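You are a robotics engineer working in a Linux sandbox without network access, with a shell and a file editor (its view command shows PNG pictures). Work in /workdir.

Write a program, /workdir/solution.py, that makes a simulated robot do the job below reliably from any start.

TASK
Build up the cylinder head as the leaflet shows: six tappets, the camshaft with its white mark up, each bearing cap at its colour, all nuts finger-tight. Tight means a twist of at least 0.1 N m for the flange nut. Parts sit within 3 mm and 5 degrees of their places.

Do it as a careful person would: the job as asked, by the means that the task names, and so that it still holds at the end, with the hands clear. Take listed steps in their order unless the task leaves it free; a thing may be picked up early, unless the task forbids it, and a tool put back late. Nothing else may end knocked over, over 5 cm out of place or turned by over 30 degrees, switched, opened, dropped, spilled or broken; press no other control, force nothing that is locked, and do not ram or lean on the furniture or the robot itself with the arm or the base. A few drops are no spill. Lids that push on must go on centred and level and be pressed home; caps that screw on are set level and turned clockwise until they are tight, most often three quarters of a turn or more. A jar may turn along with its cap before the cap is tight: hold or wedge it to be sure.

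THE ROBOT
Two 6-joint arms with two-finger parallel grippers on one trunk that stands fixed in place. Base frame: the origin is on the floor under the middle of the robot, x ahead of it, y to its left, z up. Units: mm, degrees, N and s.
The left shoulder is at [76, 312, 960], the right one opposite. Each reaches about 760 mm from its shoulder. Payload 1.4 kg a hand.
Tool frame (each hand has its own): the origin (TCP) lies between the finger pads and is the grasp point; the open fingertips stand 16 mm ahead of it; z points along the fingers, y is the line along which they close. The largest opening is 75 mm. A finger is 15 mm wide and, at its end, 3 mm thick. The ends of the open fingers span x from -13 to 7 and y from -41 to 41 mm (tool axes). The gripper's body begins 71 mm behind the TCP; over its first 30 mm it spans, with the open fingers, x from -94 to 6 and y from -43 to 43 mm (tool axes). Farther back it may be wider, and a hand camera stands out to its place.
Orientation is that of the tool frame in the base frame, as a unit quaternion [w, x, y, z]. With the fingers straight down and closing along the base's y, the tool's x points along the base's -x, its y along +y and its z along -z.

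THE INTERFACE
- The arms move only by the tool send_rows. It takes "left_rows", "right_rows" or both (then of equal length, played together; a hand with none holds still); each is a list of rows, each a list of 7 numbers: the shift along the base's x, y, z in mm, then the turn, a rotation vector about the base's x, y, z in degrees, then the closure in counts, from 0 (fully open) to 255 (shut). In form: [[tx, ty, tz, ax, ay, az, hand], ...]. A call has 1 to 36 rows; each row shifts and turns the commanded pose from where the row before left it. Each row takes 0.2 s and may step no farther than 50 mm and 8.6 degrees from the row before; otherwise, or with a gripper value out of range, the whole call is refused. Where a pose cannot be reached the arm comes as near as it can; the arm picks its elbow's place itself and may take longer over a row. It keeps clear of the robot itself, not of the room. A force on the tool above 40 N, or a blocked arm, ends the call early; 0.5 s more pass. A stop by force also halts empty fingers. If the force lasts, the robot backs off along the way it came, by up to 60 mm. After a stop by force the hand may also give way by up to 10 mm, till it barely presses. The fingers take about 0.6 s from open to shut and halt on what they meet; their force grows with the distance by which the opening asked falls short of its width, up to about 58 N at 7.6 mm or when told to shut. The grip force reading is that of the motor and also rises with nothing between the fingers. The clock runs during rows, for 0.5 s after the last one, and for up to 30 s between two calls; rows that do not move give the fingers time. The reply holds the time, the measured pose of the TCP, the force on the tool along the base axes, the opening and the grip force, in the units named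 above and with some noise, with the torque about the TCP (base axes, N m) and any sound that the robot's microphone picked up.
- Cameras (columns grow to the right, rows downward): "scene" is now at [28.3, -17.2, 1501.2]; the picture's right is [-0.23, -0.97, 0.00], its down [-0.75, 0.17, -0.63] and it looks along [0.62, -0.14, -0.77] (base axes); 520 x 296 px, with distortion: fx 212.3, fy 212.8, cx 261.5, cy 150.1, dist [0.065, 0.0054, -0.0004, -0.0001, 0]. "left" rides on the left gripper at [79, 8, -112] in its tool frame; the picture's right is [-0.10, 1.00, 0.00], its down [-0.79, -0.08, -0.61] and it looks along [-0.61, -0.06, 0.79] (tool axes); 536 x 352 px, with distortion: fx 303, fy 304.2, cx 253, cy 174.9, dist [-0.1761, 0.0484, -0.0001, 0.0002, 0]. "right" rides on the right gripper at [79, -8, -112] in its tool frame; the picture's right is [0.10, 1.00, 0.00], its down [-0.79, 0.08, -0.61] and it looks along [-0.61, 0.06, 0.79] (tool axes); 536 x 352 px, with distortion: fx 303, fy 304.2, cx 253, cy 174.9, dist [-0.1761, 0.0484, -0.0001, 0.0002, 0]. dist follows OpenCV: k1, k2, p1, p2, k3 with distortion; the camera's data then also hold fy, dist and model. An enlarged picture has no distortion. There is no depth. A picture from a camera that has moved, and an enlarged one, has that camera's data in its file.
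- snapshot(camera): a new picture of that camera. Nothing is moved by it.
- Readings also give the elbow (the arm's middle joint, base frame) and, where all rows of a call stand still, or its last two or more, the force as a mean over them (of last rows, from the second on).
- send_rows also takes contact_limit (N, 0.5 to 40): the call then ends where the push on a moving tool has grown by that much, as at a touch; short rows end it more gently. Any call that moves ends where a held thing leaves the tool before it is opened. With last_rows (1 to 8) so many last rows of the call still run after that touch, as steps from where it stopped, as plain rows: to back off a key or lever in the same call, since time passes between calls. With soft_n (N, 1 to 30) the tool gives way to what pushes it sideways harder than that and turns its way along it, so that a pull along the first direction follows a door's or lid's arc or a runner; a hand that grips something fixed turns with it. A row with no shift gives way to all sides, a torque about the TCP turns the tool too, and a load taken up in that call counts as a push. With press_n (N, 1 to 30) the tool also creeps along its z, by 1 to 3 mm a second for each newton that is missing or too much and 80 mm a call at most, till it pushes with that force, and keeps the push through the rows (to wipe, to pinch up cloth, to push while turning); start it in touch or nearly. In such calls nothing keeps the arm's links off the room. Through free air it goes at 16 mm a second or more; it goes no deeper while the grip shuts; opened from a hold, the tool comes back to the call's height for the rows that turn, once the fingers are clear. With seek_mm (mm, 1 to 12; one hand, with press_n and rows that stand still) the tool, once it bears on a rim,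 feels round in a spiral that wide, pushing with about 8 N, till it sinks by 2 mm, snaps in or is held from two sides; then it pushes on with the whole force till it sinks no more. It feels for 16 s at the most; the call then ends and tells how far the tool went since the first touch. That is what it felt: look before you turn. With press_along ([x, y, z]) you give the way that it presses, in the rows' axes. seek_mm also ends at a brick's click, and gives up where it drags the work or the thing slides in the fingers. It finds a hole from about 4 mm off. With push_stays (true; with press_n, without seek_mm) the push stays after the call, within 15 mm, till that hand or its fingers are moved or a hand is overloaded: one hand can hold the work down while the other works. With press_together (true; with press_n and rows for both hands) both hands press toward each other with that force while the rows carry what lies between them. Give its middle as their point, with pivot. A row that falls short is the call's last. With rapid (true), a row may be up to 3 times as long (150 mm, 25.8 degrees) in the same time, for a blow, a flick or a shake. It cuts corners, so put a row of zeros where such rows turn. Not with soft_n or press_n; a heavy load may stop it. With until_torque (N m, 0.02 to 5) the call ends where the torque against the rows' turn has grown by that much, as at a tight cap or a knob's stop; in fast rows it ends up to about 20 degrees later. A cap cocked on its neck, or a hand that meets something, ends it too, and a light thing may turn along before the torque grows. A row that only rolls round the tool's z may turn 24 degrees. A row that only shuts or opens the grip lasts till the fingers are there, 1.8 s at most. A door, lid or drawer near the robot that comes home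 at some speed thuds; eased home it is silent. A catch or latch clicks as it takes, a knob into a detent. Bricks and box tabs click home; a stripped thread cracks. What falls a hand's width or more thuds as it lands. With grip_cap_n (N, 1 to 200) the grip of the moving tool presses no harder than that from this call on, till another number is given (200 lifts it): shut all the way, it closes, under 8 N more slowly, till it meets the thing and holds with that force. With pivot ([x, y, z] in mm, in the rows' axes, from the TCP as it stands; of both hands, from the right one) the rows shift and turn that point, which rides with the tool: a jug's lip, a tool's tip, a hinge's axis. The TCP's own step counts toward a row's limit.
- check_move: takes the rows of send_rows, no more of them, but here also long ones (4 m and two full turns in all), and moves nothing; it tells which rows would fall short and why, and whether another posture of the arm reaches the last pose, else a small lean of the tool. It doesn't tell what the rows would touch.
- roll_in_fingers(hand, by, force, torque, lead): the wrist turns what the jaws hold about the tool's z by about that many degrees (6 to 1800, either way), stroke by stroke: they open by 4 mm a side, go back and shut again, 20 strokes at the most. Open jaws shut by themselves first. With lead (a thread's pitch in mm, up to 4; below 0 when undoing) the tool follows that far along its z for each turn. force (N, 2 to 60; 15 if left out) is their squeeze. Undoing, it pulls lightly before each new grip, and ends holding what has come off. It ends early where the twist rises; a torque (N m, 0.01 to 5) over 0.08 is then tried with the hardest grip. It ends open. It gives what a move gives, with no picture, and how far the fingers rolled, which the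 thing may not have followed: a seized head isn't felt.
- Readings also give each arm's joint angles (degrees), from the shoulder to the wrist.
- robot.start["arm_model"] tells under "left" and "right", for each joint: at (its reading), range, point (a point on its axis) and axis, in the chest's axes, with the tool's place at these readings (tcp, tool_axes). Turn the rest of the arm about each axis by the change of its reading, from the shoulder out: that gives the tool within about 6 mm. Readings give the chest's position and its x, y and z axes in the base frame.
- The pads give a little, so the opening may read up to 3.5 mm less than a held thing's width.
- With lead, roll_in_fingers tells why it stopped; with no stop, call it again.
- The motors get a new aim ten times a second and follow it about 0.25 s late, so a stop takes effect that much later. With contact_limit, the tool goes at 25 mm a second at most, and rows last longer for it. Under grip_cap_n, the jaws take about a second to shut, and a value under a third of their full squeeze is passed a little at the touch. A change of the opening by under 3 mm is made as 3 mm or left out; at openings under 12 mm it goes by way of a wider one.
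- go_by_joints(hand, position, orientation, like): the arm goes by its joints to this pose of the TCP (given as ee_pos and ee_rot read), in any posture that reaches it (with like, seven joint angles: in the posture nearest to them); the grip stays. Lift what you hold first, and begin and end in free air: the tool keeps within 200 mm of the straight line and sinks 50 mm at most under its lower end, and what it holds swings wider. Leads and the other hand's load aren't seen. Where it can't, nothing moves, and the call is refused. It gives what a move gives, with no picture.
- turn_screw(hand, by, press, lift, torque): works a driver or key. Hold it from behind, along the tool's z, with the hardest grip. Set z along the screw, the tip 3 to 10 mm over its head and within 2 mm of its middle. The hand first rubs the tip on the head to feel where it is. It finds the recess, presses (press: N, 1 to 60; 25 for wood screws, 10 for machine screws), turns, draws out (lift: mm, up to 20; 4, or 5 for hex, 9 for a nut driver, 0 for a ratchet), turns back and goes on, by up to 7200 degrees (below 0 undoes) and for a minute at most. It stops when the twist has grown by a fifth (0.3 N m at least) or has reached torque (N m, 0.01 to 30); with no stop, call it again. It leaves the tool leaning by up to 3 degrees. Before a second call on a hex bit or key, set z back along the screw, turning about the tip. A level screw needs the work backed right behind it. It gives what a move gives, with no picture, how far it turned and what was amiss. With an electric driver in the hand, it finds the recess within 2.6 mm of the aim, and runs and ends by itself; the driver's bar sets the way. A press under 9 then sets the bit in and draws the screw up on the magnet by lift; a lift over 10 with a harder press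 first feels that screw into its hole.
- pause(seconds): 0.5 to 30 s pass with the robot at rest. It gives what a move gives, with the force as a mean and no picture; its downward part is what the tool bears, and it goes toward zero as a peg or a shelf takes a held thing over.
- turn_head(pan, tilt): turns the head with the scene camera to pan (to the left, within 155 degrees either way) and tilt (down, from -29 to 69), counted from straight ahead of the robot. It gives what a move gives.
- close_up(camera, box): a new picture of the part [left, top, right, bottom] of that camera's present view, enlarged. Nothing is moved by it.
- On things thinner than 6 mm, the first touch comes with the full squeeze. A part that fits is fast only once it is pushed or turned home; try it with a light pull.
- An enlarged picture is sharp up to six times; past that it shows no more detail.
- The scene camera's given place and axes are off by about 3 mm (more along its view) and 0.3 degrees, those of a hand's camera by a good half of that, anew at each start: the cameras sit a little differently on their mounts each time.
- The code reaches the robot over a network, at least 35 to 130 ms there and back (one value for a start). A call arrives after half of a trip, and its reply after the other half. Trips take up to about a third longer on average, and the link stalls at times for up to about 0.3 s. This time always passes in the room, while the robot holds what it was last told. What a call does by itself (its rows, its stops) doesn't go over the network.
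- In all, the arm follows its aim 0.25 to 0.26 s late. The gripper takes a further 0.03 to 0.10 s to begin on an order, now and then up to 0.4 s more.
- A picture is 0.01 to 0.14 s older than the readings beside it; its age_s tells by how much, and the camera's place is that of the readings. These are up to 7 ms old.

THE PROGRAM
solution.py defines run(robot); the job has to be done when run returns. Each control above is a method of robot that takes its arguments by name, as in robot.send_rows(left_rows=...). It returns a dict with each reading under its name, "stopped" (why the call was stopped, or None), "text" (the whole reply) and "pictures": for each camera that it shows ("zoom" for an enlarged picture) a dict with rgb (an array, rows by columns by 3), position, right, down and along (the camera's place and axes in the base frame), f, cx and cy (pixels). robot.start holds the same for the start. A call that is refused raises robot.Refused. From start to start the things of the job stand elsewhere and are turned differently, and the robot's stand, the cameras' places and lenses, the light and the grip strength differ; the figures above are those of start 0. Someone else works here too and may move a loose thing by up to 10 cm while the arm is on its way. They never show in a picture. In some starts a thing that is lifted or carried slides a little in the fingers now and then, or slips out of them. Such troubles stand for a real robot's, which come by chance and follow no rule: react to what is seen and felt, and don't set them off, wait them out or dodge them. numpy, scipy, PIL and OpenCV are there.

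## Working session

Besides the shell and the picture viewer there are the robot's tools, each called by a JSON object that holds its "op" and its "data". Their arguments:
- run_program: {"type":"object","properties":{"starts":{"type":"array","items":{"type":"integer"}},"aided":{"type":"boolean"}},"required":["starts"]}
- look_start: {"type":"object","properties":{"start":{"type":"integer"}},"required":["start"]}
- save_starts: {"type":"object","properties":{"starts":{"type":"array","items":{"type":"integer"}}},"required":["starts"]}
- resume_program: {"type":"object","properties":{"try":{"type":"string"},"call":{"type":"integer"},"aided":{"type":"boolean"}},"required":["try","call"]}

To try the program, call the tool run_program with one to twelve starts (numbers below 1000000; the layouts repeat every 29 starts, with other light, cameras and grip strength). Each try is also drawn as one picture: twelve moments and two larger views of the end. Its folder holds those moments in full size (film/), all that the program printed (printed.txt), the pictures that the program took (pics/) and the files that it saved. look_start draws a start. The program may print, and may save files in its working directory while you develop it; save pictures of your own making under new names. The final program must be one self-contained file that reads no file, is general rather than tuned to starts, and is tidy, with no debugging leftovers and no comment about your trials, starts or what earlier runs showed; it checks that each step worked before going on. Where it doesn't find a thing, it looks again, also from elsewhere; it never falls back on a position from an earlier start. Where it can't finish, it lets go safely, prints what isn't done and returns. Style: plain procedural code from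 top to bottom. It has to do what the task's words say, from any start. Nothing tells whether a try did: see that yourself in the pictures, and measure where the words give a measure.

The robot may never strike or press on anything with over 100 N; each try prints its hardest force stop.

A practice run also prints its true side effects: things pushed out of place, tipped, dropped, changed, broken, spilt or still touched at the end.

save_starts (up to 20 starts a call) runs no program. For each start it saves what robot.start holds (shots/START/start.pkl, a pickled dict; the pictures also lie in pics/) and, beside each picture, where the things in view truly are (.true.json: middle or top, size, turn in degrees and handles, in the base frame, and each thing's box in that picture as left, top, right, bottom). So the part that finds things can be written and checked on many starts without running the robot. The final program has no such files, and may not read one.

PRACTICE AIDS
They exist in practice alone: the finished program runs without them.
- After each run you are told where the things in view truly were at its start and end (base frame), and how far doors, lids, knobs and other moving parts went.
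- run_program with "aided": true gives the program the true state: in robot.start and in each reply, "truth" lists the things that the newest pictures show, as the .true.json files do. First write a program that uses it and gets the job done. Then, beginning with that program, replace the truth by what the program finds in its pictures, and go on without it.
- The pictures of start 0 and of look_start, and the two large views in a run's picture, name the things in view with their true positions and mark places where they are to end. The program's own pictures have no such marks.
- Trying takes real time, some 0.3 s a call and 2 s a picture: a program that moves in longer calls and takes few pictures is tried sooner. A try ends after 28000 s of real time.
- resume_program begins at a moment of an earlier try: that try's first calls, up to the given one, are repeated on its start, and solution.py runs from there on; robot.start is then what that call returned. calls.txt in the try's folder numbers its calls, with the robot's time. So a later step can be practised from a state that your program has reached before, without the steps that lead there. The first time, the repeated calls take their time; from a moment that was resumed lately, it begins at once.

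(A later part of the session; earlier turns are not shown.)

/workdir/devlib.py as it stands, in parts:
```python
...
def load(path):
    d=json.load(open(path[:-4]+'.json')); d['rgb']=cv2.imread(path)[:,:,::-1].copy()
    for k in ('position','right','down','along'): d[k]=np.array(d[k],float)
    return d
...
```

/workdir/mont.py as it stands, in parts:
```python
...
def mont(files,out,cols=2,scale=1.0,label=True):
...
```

View /workdir/tmp/a.png

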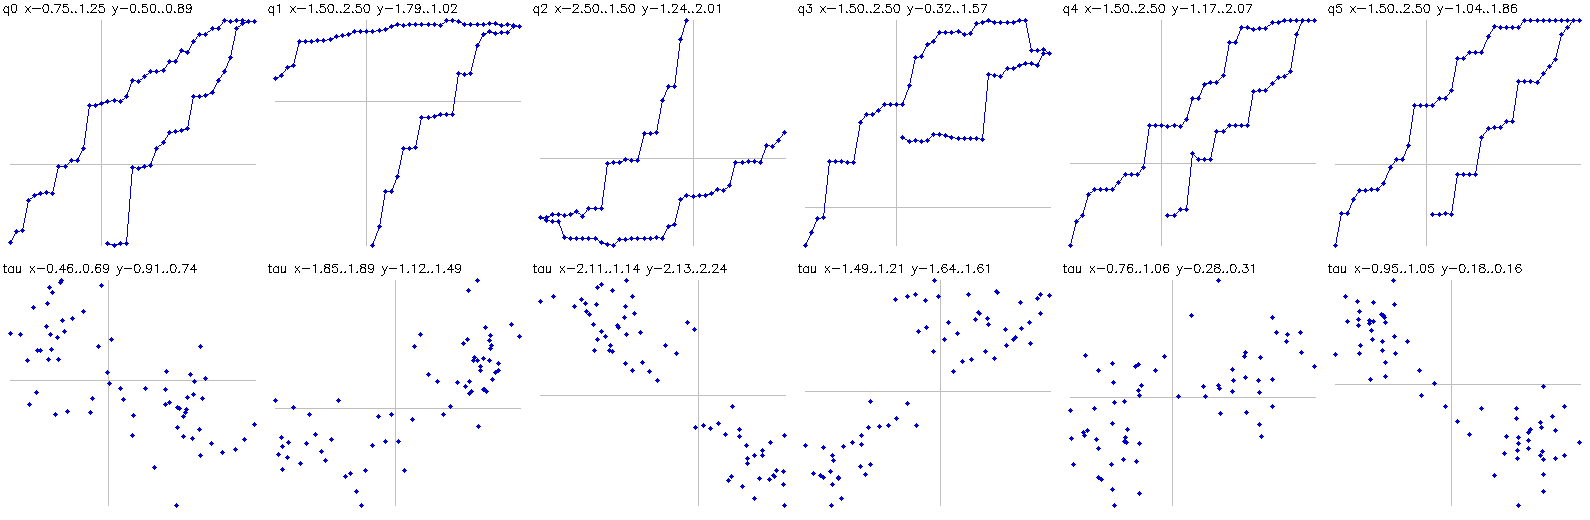

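```bash
cd /workdir; ls; cat base.py; cat ik.py
```

```text
ba0.py
ba1.py
ba2.py
base.py
dev.py
devlib.py
fric.py
geo.py
ik.py
kin.py
mont.py
pics
plot.py
runs
shots
solution.py
start0
summ.py
tmp
import numpy as np, os, pickle, cv2
from scipy.spatial.transform import Rotation as Rot
np.set_printoptions(precision=1,suppress=True,linewidth=170)
def quat(q): return Rot.from_quat([q[1],q[2],q[3],q[0]]).as_matrix()
def rv(R): return np.degrees(Rot.from_matrix(R).as_rotvec())
def rot(v): return Rot.from_rotvec(np.radians(v)).as_matrix()
DOWN=np.diag([-1.,1,-1])
def ori(az,tilt,roll=0): return rot([0,0,az])@rot([0,-tilt,0])@DOWN@rot([0,0,roll])
def proj(p,X):
    d=np.array(X,float)-p['position']; x=d@p['right']/(d@p['along']); y=d@p['down']/(d@p['along'])
    r=x*x+y*y; k=1+p['dist'][0]*r+p['dist'][1]*r*r
    return p['cx']+p['f']*x*k, p['cy']+p['fy']*y*k, d@p['along']
class B:
    def __init__(s,robot):
        s.r=robot; s.last=robot.start; s.n=0; s.tag=''; s.log=[]
        s.cmd={h:s.meas(h) for h in ('left','right')}; s.grip={'left':0,'right':0}
    def meas(s,h): return np.array(s.last[h+'_ee_pos']),quat(s.last[h+'_ee_rot'])
    def call(s,name,**k):
        r=getattr(s.r,name)(**k); s.n+=1
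        if 'left_ee_pos' in r: s.last=r
        s.log.append((s.n,name,k,{a:b for a,b in r.items() if a!='pictures'},{h:s.cmd[h] for h in s.cmd}))
        for c,p in r.get('pictures',{}).items():
            os.makedirs('my',exist_ok=True); pickle.dump(dict(p,cam=k.get('camera'),read={a:b for a,b in s.last.items() if a!='pictures'},tag=s.tag),open('my/%03d.pkl'%s.n,'wb'))
        return r
    def move(s,h,p=None,R=None,g=None,step=30,astep=7,hold=0,**k):
        p0,R0=s.cmd[h]; p=p0 if p is None else np.array(p,float); R=R0 if R is None else R
        if g is not None: s.grip[h]=g
        w=rv(R@R0.T); n=int(max(1,np.ceil(np.linalg.norm(p-p0)/step),np.ceil(np.linalg.norm(w)/astep)))
        rows=[list((p-p0)/n)+list(w/n)+[s.grip[h]]]*n+[[0]*6+[s.grip[h]]]*hold
        s.cmd[h]=(p,R)
        for i in range(0,len(rows),36):
            r=s.call('send_rows',**{h+'_rows':rows[i:i+36]},**k)
            if r['stopped']: print('STOP',r['stopped']); break
        return r
    def rep(s,h,tag=''):
        p,R=s.meas(h); print(s.n,tag,'t',s.last['time'],'p',p,'err',p-s.cmd[h][0],rv(R@s.cmd[h][1].T),'F',s.last[h+'_wrist_force'],'q',s.last[h+'_joint angles'],s.last[h+'_finger_gap'])
    def park(s):
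        for h,sg in (('left',1),('right',-1)): s.move(h,[230,500*sg,1020],DOWN)
    def snap(s,c): return s.call('snapshot',camera=c)['pictures'][c]
    def zoom(s,p,X,w):
        u,v,d=proj(p,X); a=w/2*p['f']/d; b=a*296/520
        return s.call('close_up',camera='scene',box=[int(u-a),int(v-b),int(u+a),int(v+b)])['pictures']['zoom']
    def save(s): pickle.dump(s.log,open('log.pkl','wb'))
def fk(h,q,frames=False):
    sg=1 if h=='left' else -1
    R=rot([0,0,-sg*q[0]]); p=np.array([60,300*sg,960.]); pts=[p]; axs=[np.array([0,0,-sg*1.])]
    for off,ax,a in (([20,0,0],[0,1,0],q[1]),([0,0,264],[0,1,0],q[2]),([-60,0,245],[0,1,0],q[3]),([0,0,74],[-sg,0,0],q[4]-90),([0,0,35.3],[0,0,-sg],q[5])):
        p=p+R@off; pts.append(p); axs.append(R@ax); R=R@rot(np.array(ax)*a)
    p=p+R@[44,0,131]
    return (p,R,np.array(pts),np.array(axs)) if frames else (p,R)
def joints(r,h): q=r[h+'_joint angles']; return np.array(q[:2]+q[3:])
def jac(h,q):
    p,R,pts,axs=fk(h,q,True); return np.vstack([np.cross(axs,p-pts).T*np.pi/180,axs.T])
def ik(h,p,R,q):
    q=np.array(q,float)
    for i in range(30):
        p0,R0=fk(h,q); d=np.linalg.solve(jac(h,q),np.r_[p-p0,rv(R@R0.T)]); q+=d*min(1,15/abs(d).max())
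        if abs(d).max()<1e-4: break
    return q
```

```bash
cd /workdir; cat geo.py; sed -n '/def qest/,$p' solution.py; cat mont.py summ.py
```

```text
from dev import *
G0=dict(pz=-82.,px=70,py=160,r1=53,r0=45.3,rl=127,rh=4.3,m1=51.8,m0=45.6,mw=9,p1=32,p0=14,pw=8,ph=24,cw=7,c0=8,c1=22,cx=32.2,sx=24,sh=56,sr=4,rb=13.5,ox=54,oz=-42,ow=12,oh=9,oy=80,od=3.5,pt=4,bx=58,by=148,br=8)
def line(a,b,n):
    a=np.array(a,float);b=np.array(b,float); t=(np.arange(n)+.7)/(n+.4)
    return a+t[:,None]*(b-a),np.tile((b-a)/np.linalg.norm(b-a),(n,1))
def loop(pts,ns): return [line(pts[i],pts[(i+1)%len(pts)],ns[i%len(ns)]) for i in range(len(pts))]
def ring(c,r,n):
    a=(np.arange(n)+.5)*2*np.pi/n; z=0*a
    return np.array(c)+r*np.c_[np.cos(a),np.sin(a),z],np.c_[-np.sin(a),np.cos(a),z]
def sil(c,r,z0,z1,eye,n):
    d=eye[:2]-c; D=np.linalg.norm(d); a0=np.arctan2(d[1],d[0]); da=np.arccos(min(1,r/D))
    return [line([c[0]+r*np.cos(a),c[1]+r*np.sin(a),z0],[c[0]+r*np.cos(a),c[1]+r*np.sin(a),z1],n) for a in (a0-da,a0+da)]
def edges(g,eye):
    globals().update(g); E=[];lab=[]
    def add(name,L):
        for e in L: E.append(e); lab.extend([name]*len(e[0]))
    for y in (-80,0,80):
        add('mark',loop([(-m1,y-mw,rh),(-m1,y+mw,rh),(-m0,y+mw,rh),(-m0,y-mw,rh)],[6,3]))
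        add('square',loop([(-cx,y-cw,c0),(-cx,y+cw,c0),(-cx,y+cw,c1),(-cx,y-cw,c1)],[5]))
        for s in (-1,1):
            add('stud',sil(np.array([s*sx,y]),sr,ph+2,sh-1,eye,7)); add('studtop',[ring([s*sx,y,sh],sr,8)])
            add('post',loop([(s*p1,y-pw,ph),(s*p1,y+pw,ph),(s*p0,y+pw,ph),(s*p0,y-pw,ph)],[4]))
            add('postv',[line((s*x,y+t*pw,0),(s*x,y+t*pw,ph),4) for x in (p1,) for t in (-1,1)])
            add('bore',[ring([0,y+20*s,0],rb,20)])
        a=np.linspace(-1.3,1.3,6); yy=y/80*oy
        L=[line((-ox,yy+s*ow,oz+s*oh),(-ox,yy-s*ow,oz+s*oh),5) for s in (-1,1)]+[(np.c_[0*a-ox,yy+s*(ow+oh*np.cos(a)),oz+s*oh*np.sin(a)],np.c_[0*a,-s*np.sin(a),s*np.cos(a)]) for s in (-1,1)]
        for P,T in L: P[:,0]+=od*((np.cross(T,[1,0,0])*(eye-P)).sum(1)<0)
        add('port',L)
    L=loop([(-px,-py,pz),(-px,py,pz),(px,py,pz),(px,-py,pz)],[24,12])
    for P,T in L: P[:,2]-=pt*((np.cross([0,0,1],T)*(eye-P)).sum(1)>0)
    add('plate',L)
    add('bolt',[ring([s*bx,t*by,pz+1],br,10) for s in (-1,1) for t in (-1,1)])
    for s in (-1,1): add('rail',loop([(s*r1,-rl,rh),(s*r1,rl,rh),(s*r0,rl,rh),(s*r0,-rl,rh)],[20,2]))
    return np.vstack([e[0] for e in E]),np.vstack([e[1] for e in E]),np.array(lab)
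def boxes(g):
    globals().update(g); B=[(-50,-125,-66,50,125,-.3),(-r1,-rl,-4,-r0,rl,rh-.3),(r0,-rl,-4,r1,rl,rh-.3)]
    for y in (-80,0,80):
        B+=[(-p1,y-pw,0,-p0,y+pw,ph),(p0,y-pw,0,p1,y+pw,ph),(-p0,y-6,0,p0,y+6,14)]
        B+=[(s*sx-3,y-3,0,s*sx+3,y+3,sh) for s in (-1,1)]
    return np.array(B,float)
def hidden(P,eye,B):
    d=eye-P; d/=np.linalg.norm(d,axis=1)[:,None]; inv=1/np.where(abs(d)<1e-9,1e-9,d)
    a=(B[None,:,:3]+.3-P[:,None])*inv[:,None]; b=(B[None,:,3:]-.3-P[:,None])*inv[:,None]
    t0=np.minimum(a,b).max(2); t1=np.maximum(a,b).min(2)
    return ((t1>np.maximum(t0,0)+.5)&(t1>2.5)).any(1)
def campose(p):
    R=np.stack([p['right'],p['down'],p['along']],1); u,_,v=np.linalg.svd(R); return np.array(p['position']),u@v
def pix(p,c): return c[...,:2]/c[...,2:]*p['f']+[p['cx'],p['cy']]
def fingermask(p):
    h=p['cam']; m=np.zeros(p['rgb'].shape[:2],'u1')
    if h=='scene': return m
    C,Rc=campose(p); R=quat(p['read'][h+'_ee_rot']); T=np.array(p['read'][h+'_ee_pos']); g=p['read'][h+'_finger_gap']/2
    parts=[[(x,s*(g+y),z) for x,z,t in sec for y in (-3,t+3)] for s in (-1,1) for sec in ([(9,15,3),(-7,15,3),(10,-20,7),(-30,-20,7)],[(10,-20,7),(-30,-20,7),(10,-52,27),(-52,-52,27),(10,-70,29),(-70,-70,29)])]
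    parts.append([(x,y,z) for x in (-80,8) for y in (-55,55) for z in (-62,-100)])
    for q in parts:
        uv=pix(p,(np.array(q)@R.T+T-C)@Rc); cv2.fillConvexPoly(m,cv2.convexHull(np.clip(uv,-5000,5000).astype('i4')),1)
    return m
def prep(p):
    if 'img' not in p: p['img']=cv2.GaussianBlur(np.sqrt(p['rgb'].astype('f4')/255),(0,0),.7); p['mask']=fingermask(p)
def search(p,C,R,P,T,rng):
    c=(P-C)@R; uv=pix(p,c); t=pix(p,c+T@R*.1)-uv; L=np.linalg.norm(t,axis=1); t/=L[:,None]+1e-9; n=np.c_[-t[:,1],t[:,0]]
    H,W=p['mask'].shape; ok=(c[:,2]>20)&(uv[:,0]>4)&(uv[:,0]<W-5)&(uv[:,1]>4)&(uv[:,1]<H-5)&(L>.025*p['f']/c[:,2])
    ok[ok]&=p['mask'][uv[ok,1].astype(int),uv[ok,0].astype(int)]==0
    s=np.arange(-rng-1,rng+1.01,.5); pr=0
    for k in (-1.5,0,1.5):
        xy=(uv[:,None]+s[None,:,None]*n[:,None]+k*t[:,None]).astype('f4'); pr=pr+cv2.remap(p['img'],xy[...,0],xy[...,1],cv2.INTER_LINEAR,borderMode=cv2.BORDER_REPLICATE)/3
    g=np.linalg.norm(pr[:,2:]-pr[:,:-2],axis=2); s=s[1:-1]
    pk=(g[:,1:-1]>=g[:,2:])&(g[:,1:-1]>g[:,:-2]); a,b,c_=g[:,:-2],g[:,1:-1],g[:,2:]
    off=s[1:-1]+.25*(a-c_)/np.minimum(a-2*b+c_,-1e-9)
    st=np.where(pk,b,0); idx=np.argsort(-st,1)[:,:4]
    return ok,uv,n,np.take_along_axis(off,idx,1),np.take_along_axis(st,idx,1)
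def choose(r,st,sig):
    w=st/(st+.04)*np.exp(-.5*(r/sig)**2)*(st>.012)*(st/(st.max(1,keepdims=True)+1e-9))**.5; k=w.argmax(1)[:,None]
    return np.take_along_axis(r,k,1)[:,0],np.take_along_axis(w,k,1)[:,0],k
def fit(views,C,R,g,stages=((14,7),(8,3.5),(5,1.8),(3,1))):
    for rng,sig in stages:
        P,T,lab=edges(g,C); vis=~hidden(P,C,boxes(g)); S=[]
        for p in views:
            prep(p); z=1 if sig<1.5 else p['f']/255
            ok,uv,n,off,st=search(p,C,R,P,T,int(rng*z)); ok&=vis
            S.append((p,np.where(ok)[0],n[ok],(uv[ok]*n[ok]).sum(1)[:,None]+off[ok],st[ok],sig*z))
        for it in range(5):
            A=[];b=[];out=[]
            for p,i,n,tg,st,sg in S:
                c=(P[i]-C)@R; r,w,k=choose(tg-(pix(p,c)*n).sum(1)[:,None],st,sg)
                d=np.c_[n,-(n*c[:,:2]).sum(1)/c[:,2]]*p['f']/c[:,2:]; J=np.c_[d,np.cross(c,d)*np.pi/180]
                A.append(J*np.sqrt(w)[:,None]/sg); b.append(r*np.sqrt(w)/sg); out.append((p,i,n,np.take_along_axis(tg,k,1)[:,0],w,r))
            A=np.vstack(A);b=np.concatenate(b); x=np.linalg.solve(A.T@A+np.diag([.02]*3+[.2]*3),A.T@b)
            R=R@rot(x[3:]).T; C=C-R@x[:3]
    return C,R,out
def coarse(views,C,R,g):
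    best=None; p=views[0]
    for a in (-4,-2,0,2,4):
        for b in (-4,-2,0,2,4):
            c,r,o=fit([p],C,R@rot([a,b,0]),g,((8,4),(5,2),(3,1))); s=o[0][4].sum()
            if best is None or s>best[0]: best=(s,c,r)
    return best[1:]
def draw(p,C,R,g,sc=1.5):
    P,T,lab=edges(g,C); v=~hidden(P,C,boxes(g)); im=cv2.resize(p['rgb'][:,:,::-1],None,fx=sc,fy=sc,interpolation=cv2.INTER_CUBIC)
    for u in pix(p,(P[v]-C)@R): cv2.circle(im,tuple(np.clip((u+.5)*sc*16-8,-1e6,1e6).astype(int)),16,(0,255,0),-1,cv2.LINE_AA,4)
    return im
def qest(r,h):
    q=joints(r,h); p,R=fk(h,q); J=jac(h,q); w=np.array([1/.08]*3+[1/.06]*3)
    e=np.r_[np.array(r[h+'_ee_pos'])-p,rv(quat(r[h+'_ee_rot'])@R.T)]
    A=np.vstack([J*w[:,None],np.eye(6)/.03]); return q+np.linalg.lstsq(A,np.r_[e*w,np.zeros(6)],rcond=None)[0]
def sendq(b,h,qs):
    rows=[]
    for q in qs:
        p,R=fk(h,q); p0,R0=b.cmd[h]; rows.append(list(p-p0)+list(rv(R@R0.T))+[0]); b.cmd[h]=(p,R)
    return b.call('send_rows',**{h+'_rows':rows})
def run(robot):
    b=B(robot); b.park(); h='left'; out={}
    b.move(h,[500,100,930],ori(-20,30)); q0=ik(h,*b.cmd[h],joints(b.last,h))
    T=[]; q=q0.copy()
    for s in [1]*25+[-1]*40:
        q=q+s*.1*np.array([.5,1,-1,1,1,1]); sendq(b,h,[q]); T.append((q-q0,qest(b.last,h)-q0,jac(h,q).T@np.r_[np.array(b.last[h+'_wrist_force'])/1000*180/np.pi,b.last[h+'_torque']]))
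    out['ramp']=np.array(T); rng=np.random.default_rng(0)
    D=np.array([.35,1,1,1,.7,.6])
    for name,amps in (('shake8',np.linspace(2.4,.8,8)),('shake16',np.linspace(2.4,.8,16)),('shakeslow',np.linspace(1.5,.7,8))):
        T=[]
        for i in range(10):
            qt=q0+rng.normal(size=6)*[1,.7,.7,1,1,1]
            qs=[qt+D*[1,1,-1,1,1,1]*a*(-1)**k for k,a in enumerate(amps) for _ in range(2 if name=='shakeslow' else 1)]
            sendq(b,h,[qt]+qs+[qt]); T.append(np.r_[qest(b.last,h)-qt,np.array(b.last[h+'_ee_pos'])-fk(h,qt)[0]])
        np.set_printoptions(precision=2); print(name,np.mean(T,0),np.std(T,0))
    U=D.copy(); L=-D.copy(); sig=np.array([.06,.12,.12,.12,.12,.12]); W=np.array([1,1,.3,.6,.6,.3])
    for i in range(14):
        qt=q0+rng.normal(size=6)*[1,.7,.7,1,1,1]; pt,Rt=fk(h,qt); errs=[]
        for it in range(9):
            q=qest(b.last,h); e=np.r_[pt-b.last[h+'_ee_pos'],rv(Rt@fk(h,q)[1].T)]; errs.append(np.hypot(*e[:2]))
            if errs[-1]<.35 and abs(e[2])<2: break
            J=jac(h,q)*W[:,None]; best=None
            for S in itertools.product((False,True),repeat=6):
                S=np.array(S)
                if not S.any(): continue
                d=np.zeros(6); d[S]=np.linalg.lstsq(J[:,S],e*W,rcond=None)[0]
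                c=((J@d-e*W)**2).sum()+((J*(sig+.1*abs(d))*S)**2).sum()
                if best is None or c<best[0]: best=(c,d)
            d=best[1]; qc=q+d+np.where(d>0,U,np.where(d<0,L,(U+L)/2)); sendq(b,h,[qc,qc]); q1=qest(b.last,h)
            m=q1-q
            for j in range(6):
                if d[j]==0: continue
                E=U if d[j]>0 else L
                E[j]+=(.7 if abs(m[j])>.05 else 1)*(qc[j]-q1[j]-E[j])
        print(np.array(errs),e[2:],U,L)
    pickle.dump(out,open('out.pkl','wb')); b.save()
import sys,cv2,numpy as np
def mont(files,out,cols=2,scale=1.0,label=True):
    ims=[]
    for f in files:
        im=cv2.imread(f) if isinstance(f,str) else f
        if scale!=1: im=cv2.resize(im,None,fx=scale,fy=scale,interpolation=cv2.INTER_CUBIC if scale>1 else cv2.INTER_AREA)
        if label and isinstance(f,str): cv2.putText(im,'/'.join(f.split('/')[-3::2])[:-4],(3,12),0,0.4,(0,255,255),1)
        ims.append(im)
    h=max(i.shape[0] for i in ims); w=max(i.shape[1] for i in ims)
    rows=(len(ims)+cols-1)//cols
    M=np.zeros((rows*h,cols*w,3),np.uint8)
    for k,i in enumerate(ims): M[k//cols*h:k//cols*h+i.shape[0],k%cols*w:k%cols*w+i.shape[1]]=i
    cv2.imwrite(out,M)
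if __name__=='__main__':
    mont(sys.argv[4:],sys.argv[1],int(sys.argv[2]),float(sys.argv[3]))
import json,pickle,glob
for s in range(29):
    d=pickle.load(open(f'shots/{s}/start.pkl','rb'))
    T={}
    for c in ['scene','left','right']:
        for t in json.load(open(f'shots/{s}/pics/000_{c}.true.json'))['things']:
            T[(t['name'],tuple(t['centre']))]=t
    print('---',s,d['head pan, tilt'],d['left_ee_pos'],d['right_ee_pos'],d['chest position'])
    by={}
    for (n,c),t in T.items(): by.setdefault(n,[]).append((int(c[0]),int(c[1]),int(c[2]))+((int(t['yaw']),) if 'nut' not in n and 'tappet' not in n else ())+((t['tilt'],) if t['tilt'] else ()))
    for n,v in by.items(): print('  ',n,*v)
```

```bash
cd /workdir; python3 mont.py tmp/m.png 2 1.5 runs/005_start2/pics/003_scene.png runs/005_start2/pics/004_zoom.png runs/005_start2/pics/005_zoom.png runs/005_start2/pics/006_zoom.png runs/005_start2/pics/007_zoom.png runs/005_start2/pics/008_zoom.png; ls runs runs/005_start2/pics; python3 -c "
import json;d=json.load(open('shots/2/pics/000_scene.true.json'));print(d.keys());
for t in d['things']: print(t)"
```

```text
runs:
002_start1
004_start0
005_start0
005_start1
005_start10
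005_start11
005_start2
005_start3
005_start4
005_start5
005_start6
005_start7
005_start8
005_start9
006_start2
007_start16
008_start5

runs/005_start2/pics:
000_left.json
000_left.png
000_right.json
000_right.png
000_scene.json
000_scene.png
003_scene.json
003_scene.png
004_zoom.json
004_zoom.png
005_zoom.json
005_zoom.png
006_zoom.json
006_zoom.png
007_zoom.json
007_zoom.png
008_zoom.json
008_zoom.png
dict_keys(['time_s', 'things'])
{'name': 'bucket tappet', 'centre': [380.0, 216.0, 752.0], 'size': [26.0, 26.0, 24.0], 'yaw': -10.0, 'tilt': 0, 'foot_top_z': [740.0, 764.0], 'box': [180, 154, 188, 163]}
{'name': 'bucket tappet', 'centre': [391.0, 313.0, 752.0], 'size': [26.0, 26.0, 24.0], 'yaw': -40.0, 'tilt': 0, 'foot_top_z': [740.0, 764.0], 'box': [151, 155, 161, 164]}
{'name': 'bucket tappet', 'centre': [323.0, 373.0, 752.0], 'size': [26.0, 26.0, 24.0], 'yaw': 35.0, 'tilt': 0, 'foot_top_z': [740.0, 764.0], 'box': [131, 175, 143, 185]}
{'name': 'bucket tappet', 'centre': [429.0, 257.0, 752.0], 'size': [26.0, 26.0, 24.0], 'yaw': -99.0, 'tilt': 0, 'foot_top_z': [740.0, 764.0], 'box': [167, 144, 177, 152]}
{'name': 'bucket tappet', 'centre': [588.0, 260.0, 752.0], 'size': [26.0, 26.0, 24.0], 'yaw': 17.0, 'tilt': 0, 'foot_top_z': [740.0, 764.0]}
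{'name': 'bucket tappet', 'centre': [505.0, 313.0, 752.0], 'size': [26.0, 26.0, 24.0], 'yaw': 106.0, 'tilt': 0, 'foot_top_z': [740.0, 764.0], 'box': [153, 130, 162, 137]}
{'name': 'camshaft', 'centre': [266.0, -230.0, 775.0], 'size': [271.0, 55.0, 55.0], 'yaw': -97.0, 'tilt': 0, 'foot_top_z': [747.0, 803.0], 'box': [273, 160, 353, 176]}
{'name': 'red-marked bearing cap', 'centre': [459.0, -261.0, 749.0], 'size': [18.0, 66.0, 18.0], 'yaw': -144.0, 'tilt': 0, 'foot_top_z': [740.0, 758.0], 'box': [299, 116, 313, 131]}
{'name': 'yellow-marked bearing cap', 'centre': [611.0, -363.0, 749.0], 'size': [18.0, 66.0, 18.0], 'yaw': 130.0, 'tilt': 0, 'foot_top_z': [740.0, 758.0]}
{'name': 'blue-marked bearing cap', 'centre': [535.0, -219.0, 749.0], 'size': [18.0, 66.0, 18.0], 'yaw': 164.0, 'tilt': 0, 'foot_top_z': [740.0, 758.0], 'box': [283, 106, 299, 113]}
{'name': 'flange nut', 'centre': [278.0, 191.0, 745.0], 'size': [17.0, 17.0, 11.0], 'yaw': -119.0, 'tilt': 0, 'foot_top_z': [740.0, 751.0], 'box': [190, 182, 195, 188]}
{'name': 'flange nut', 'centre': [270.0, 261.0, 745.0], 'size': [17.0, 17.0, 11.0], 'yaw': -46.0, 'tilt': 0, 'foot_top_z': [740.0, 751.0], 'box': [168, 188, 174, 193]}
{'name': 'flange nut', 'centre': [250.0, 357.0, 745.0], 'size': [17.0, 17.0, 11.0], 'yaw': 82.0, 'tilt': 0, 'foot_top_z': [740.0, 751.0], 'box': [137, 198, 144, 204]}
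{'name': 'flange nut', 'centre': [237.0, 129.0, 745.0], 'size': [17.0, 17.0, 11.0], 'yaw': -69.0, 'tilt': 0, 'foot_top_z': [740.0, 751.0]}
{'name': 'flange nut', 'centre': [328.0, 210.0, 745.0], 'size': [17.0, 17.0, 11.0], 'yaw': 6.0, 'tilt': 0, 'foot_top_z': [740.0, 751.0], 'box': [184, 170, 189, 175]}
{'name': 'flange nut', 'centre': [302.0, 312.0, 745.0], 'size': [17.0, 17.0, 11.0], 'yaw': -121.0, 'tilt': 0, 'foot_top_z': [740.0, 751.0], 'box': [153, 181, 159, 186]}
```

View /workdir/tmp/m.png

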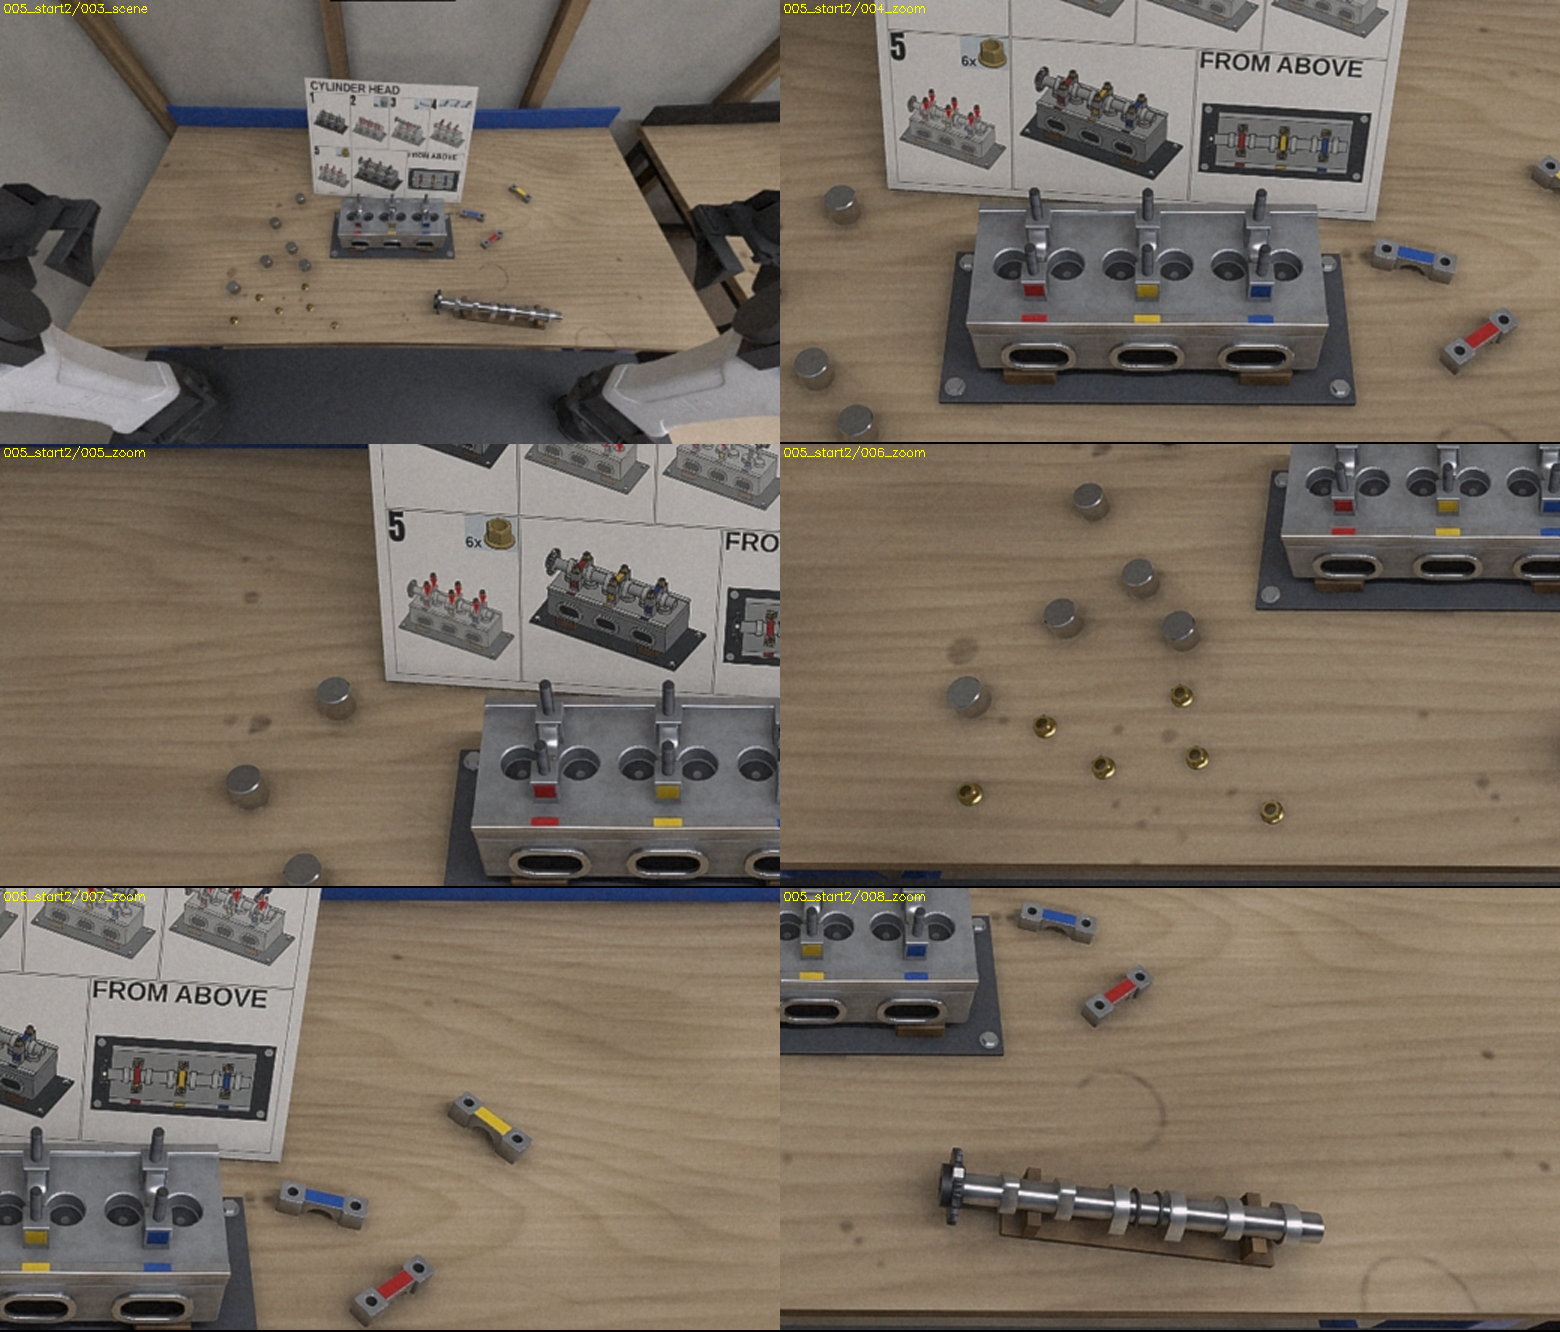

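```bash
cd /workdir; cat > tmp/a.py <<'E'
import sys; sys.path.insert(0,'/workdir')
import json,cv2,numpy as np,glob
from mont import mont
ims=[]
for s in range(12):
    T=[t for c in ('scene','right') for t in json.load(open(f'shots/{s}/pics/000_{c}.true.json'))['things'] if t['name']=='camshaft']
    if not T: continue
    t=T[0]; a=np.radians(t['yaw']); X=np.array(t['centre'])-128*np.array([np.cos(a),np.sin(a),0])
    for n in ('008','006','004','007'):
        j=json.load(open(f'runs/005_start{s}/pics/{n}_zoom.json')); d=X-j['position']; u=j['cx']+j['f']*(d@j['right'])/(d@j['along']); v=j['cy']+j['f']*(d@j['down'])/(d@j['along'])
        if 20<u<500 and 20<v<280: break
    im=cv2.imread(f'runs/005_start{s}/pics/{n}_zoom.png'); c=cv2.getRectSubPix(im,(70,70),(u+10,v)); c=cv2.resize(c,None,fx=5,fy=5,interpolation=cv2.INTER_CUBIC); cv2.putText(c,str(s),(5,20),0,.7,(0,255,255),2); ims.append(c)
mont(ims,'tmp/m.png',4)
E
python3 tmp/a.py
```

```text
(no output)
```

View /workdir/tmp/m.png

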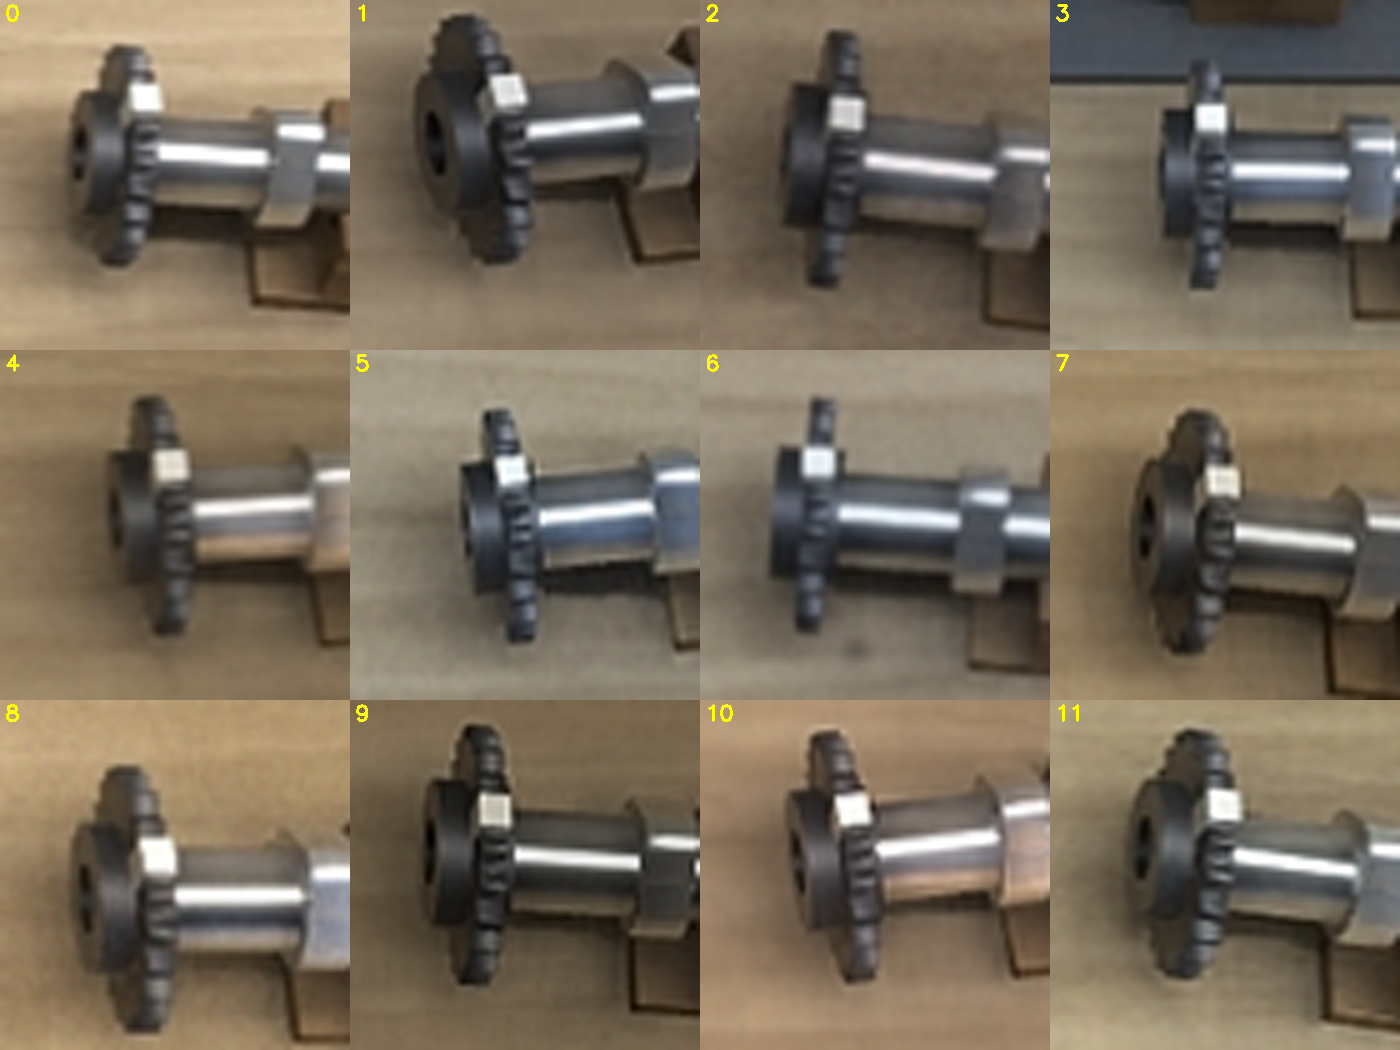

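```bash
cd /workdir; cat > tmp/a.py <<'E'
import sys; sys.path.insert(0,'/workdir')
import pickle,glob,cv2,numpy as np
from mont import mont
ims=[]
for f in sorted(glob.glob('runs/007_start16/my/*.pkl')):
    p=pickle.load(open(f,'rb'))
    if p['tag'].startswith('part'):
        print(f[-7:-4],p['tag'],p['cam'],round(p['f']),p['rgb'].shape,end=' | ')
        im=p['rgb'][::-1,::-1,::-1].copy(); cv2.putText(im,f[-7:-4],(5,20),0,.7,(0,255,255),2); ims.append(im)
mont(ims,'tmp/m.png',5,0.62)
E
python3 tmp/a.py
```

```text
065 part left 255 (351, 536, 3) | 066 part left 550 (351, 536, 3) | 068 part left 255 (351, 536, 3) | 069 part left 550 (351, 536, 3) | 071 part left 255 (351, 536, 3) | 072 part left 550 (351, 536, 3) | 074 part left 255 (351, 536, 3) | 075 part left 550 (351, 536, 3) | 077 part left 255 (351, 536, 3) | 078 part left 550 (351, 536, 3) | 080 part left 255 (351, 536, 3) | 081 part left 550 (351, 536, 3) | 213 part right 255 (351, 536, 3) | 214 part right 550 (351, 536, 3) | 216 part right 255 (351, 536, 3) | 217 part right 550 (351, 536, 3) | 219 part right 255 (351, 536, 3) | 220 part right 550 (351, 536, 3) | 222 part right 255 (351, 536, 3) | 223 part right 550 (351, 536, 3) | 225 part right 255 (351, 536, 3) | 226 part right 550 (351, 536, 3) | 228 part right 255 (351, 536, 3) | 229 part right 550 (351, 536, 3) | 231 part right 255 (351, 536, 3) | 232 part right 550 (351, 536, 3) | 234 part right 255 (351, 536, 3) | 235 part right 550 (351, 536, 3) | 237 part right 255 (351, 536, 3) | 238 part right 550 (351, 536, 3) | 240 part right 255 (351, 536, 3) | 241 part right 550 (351, 536, 3) | 
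```

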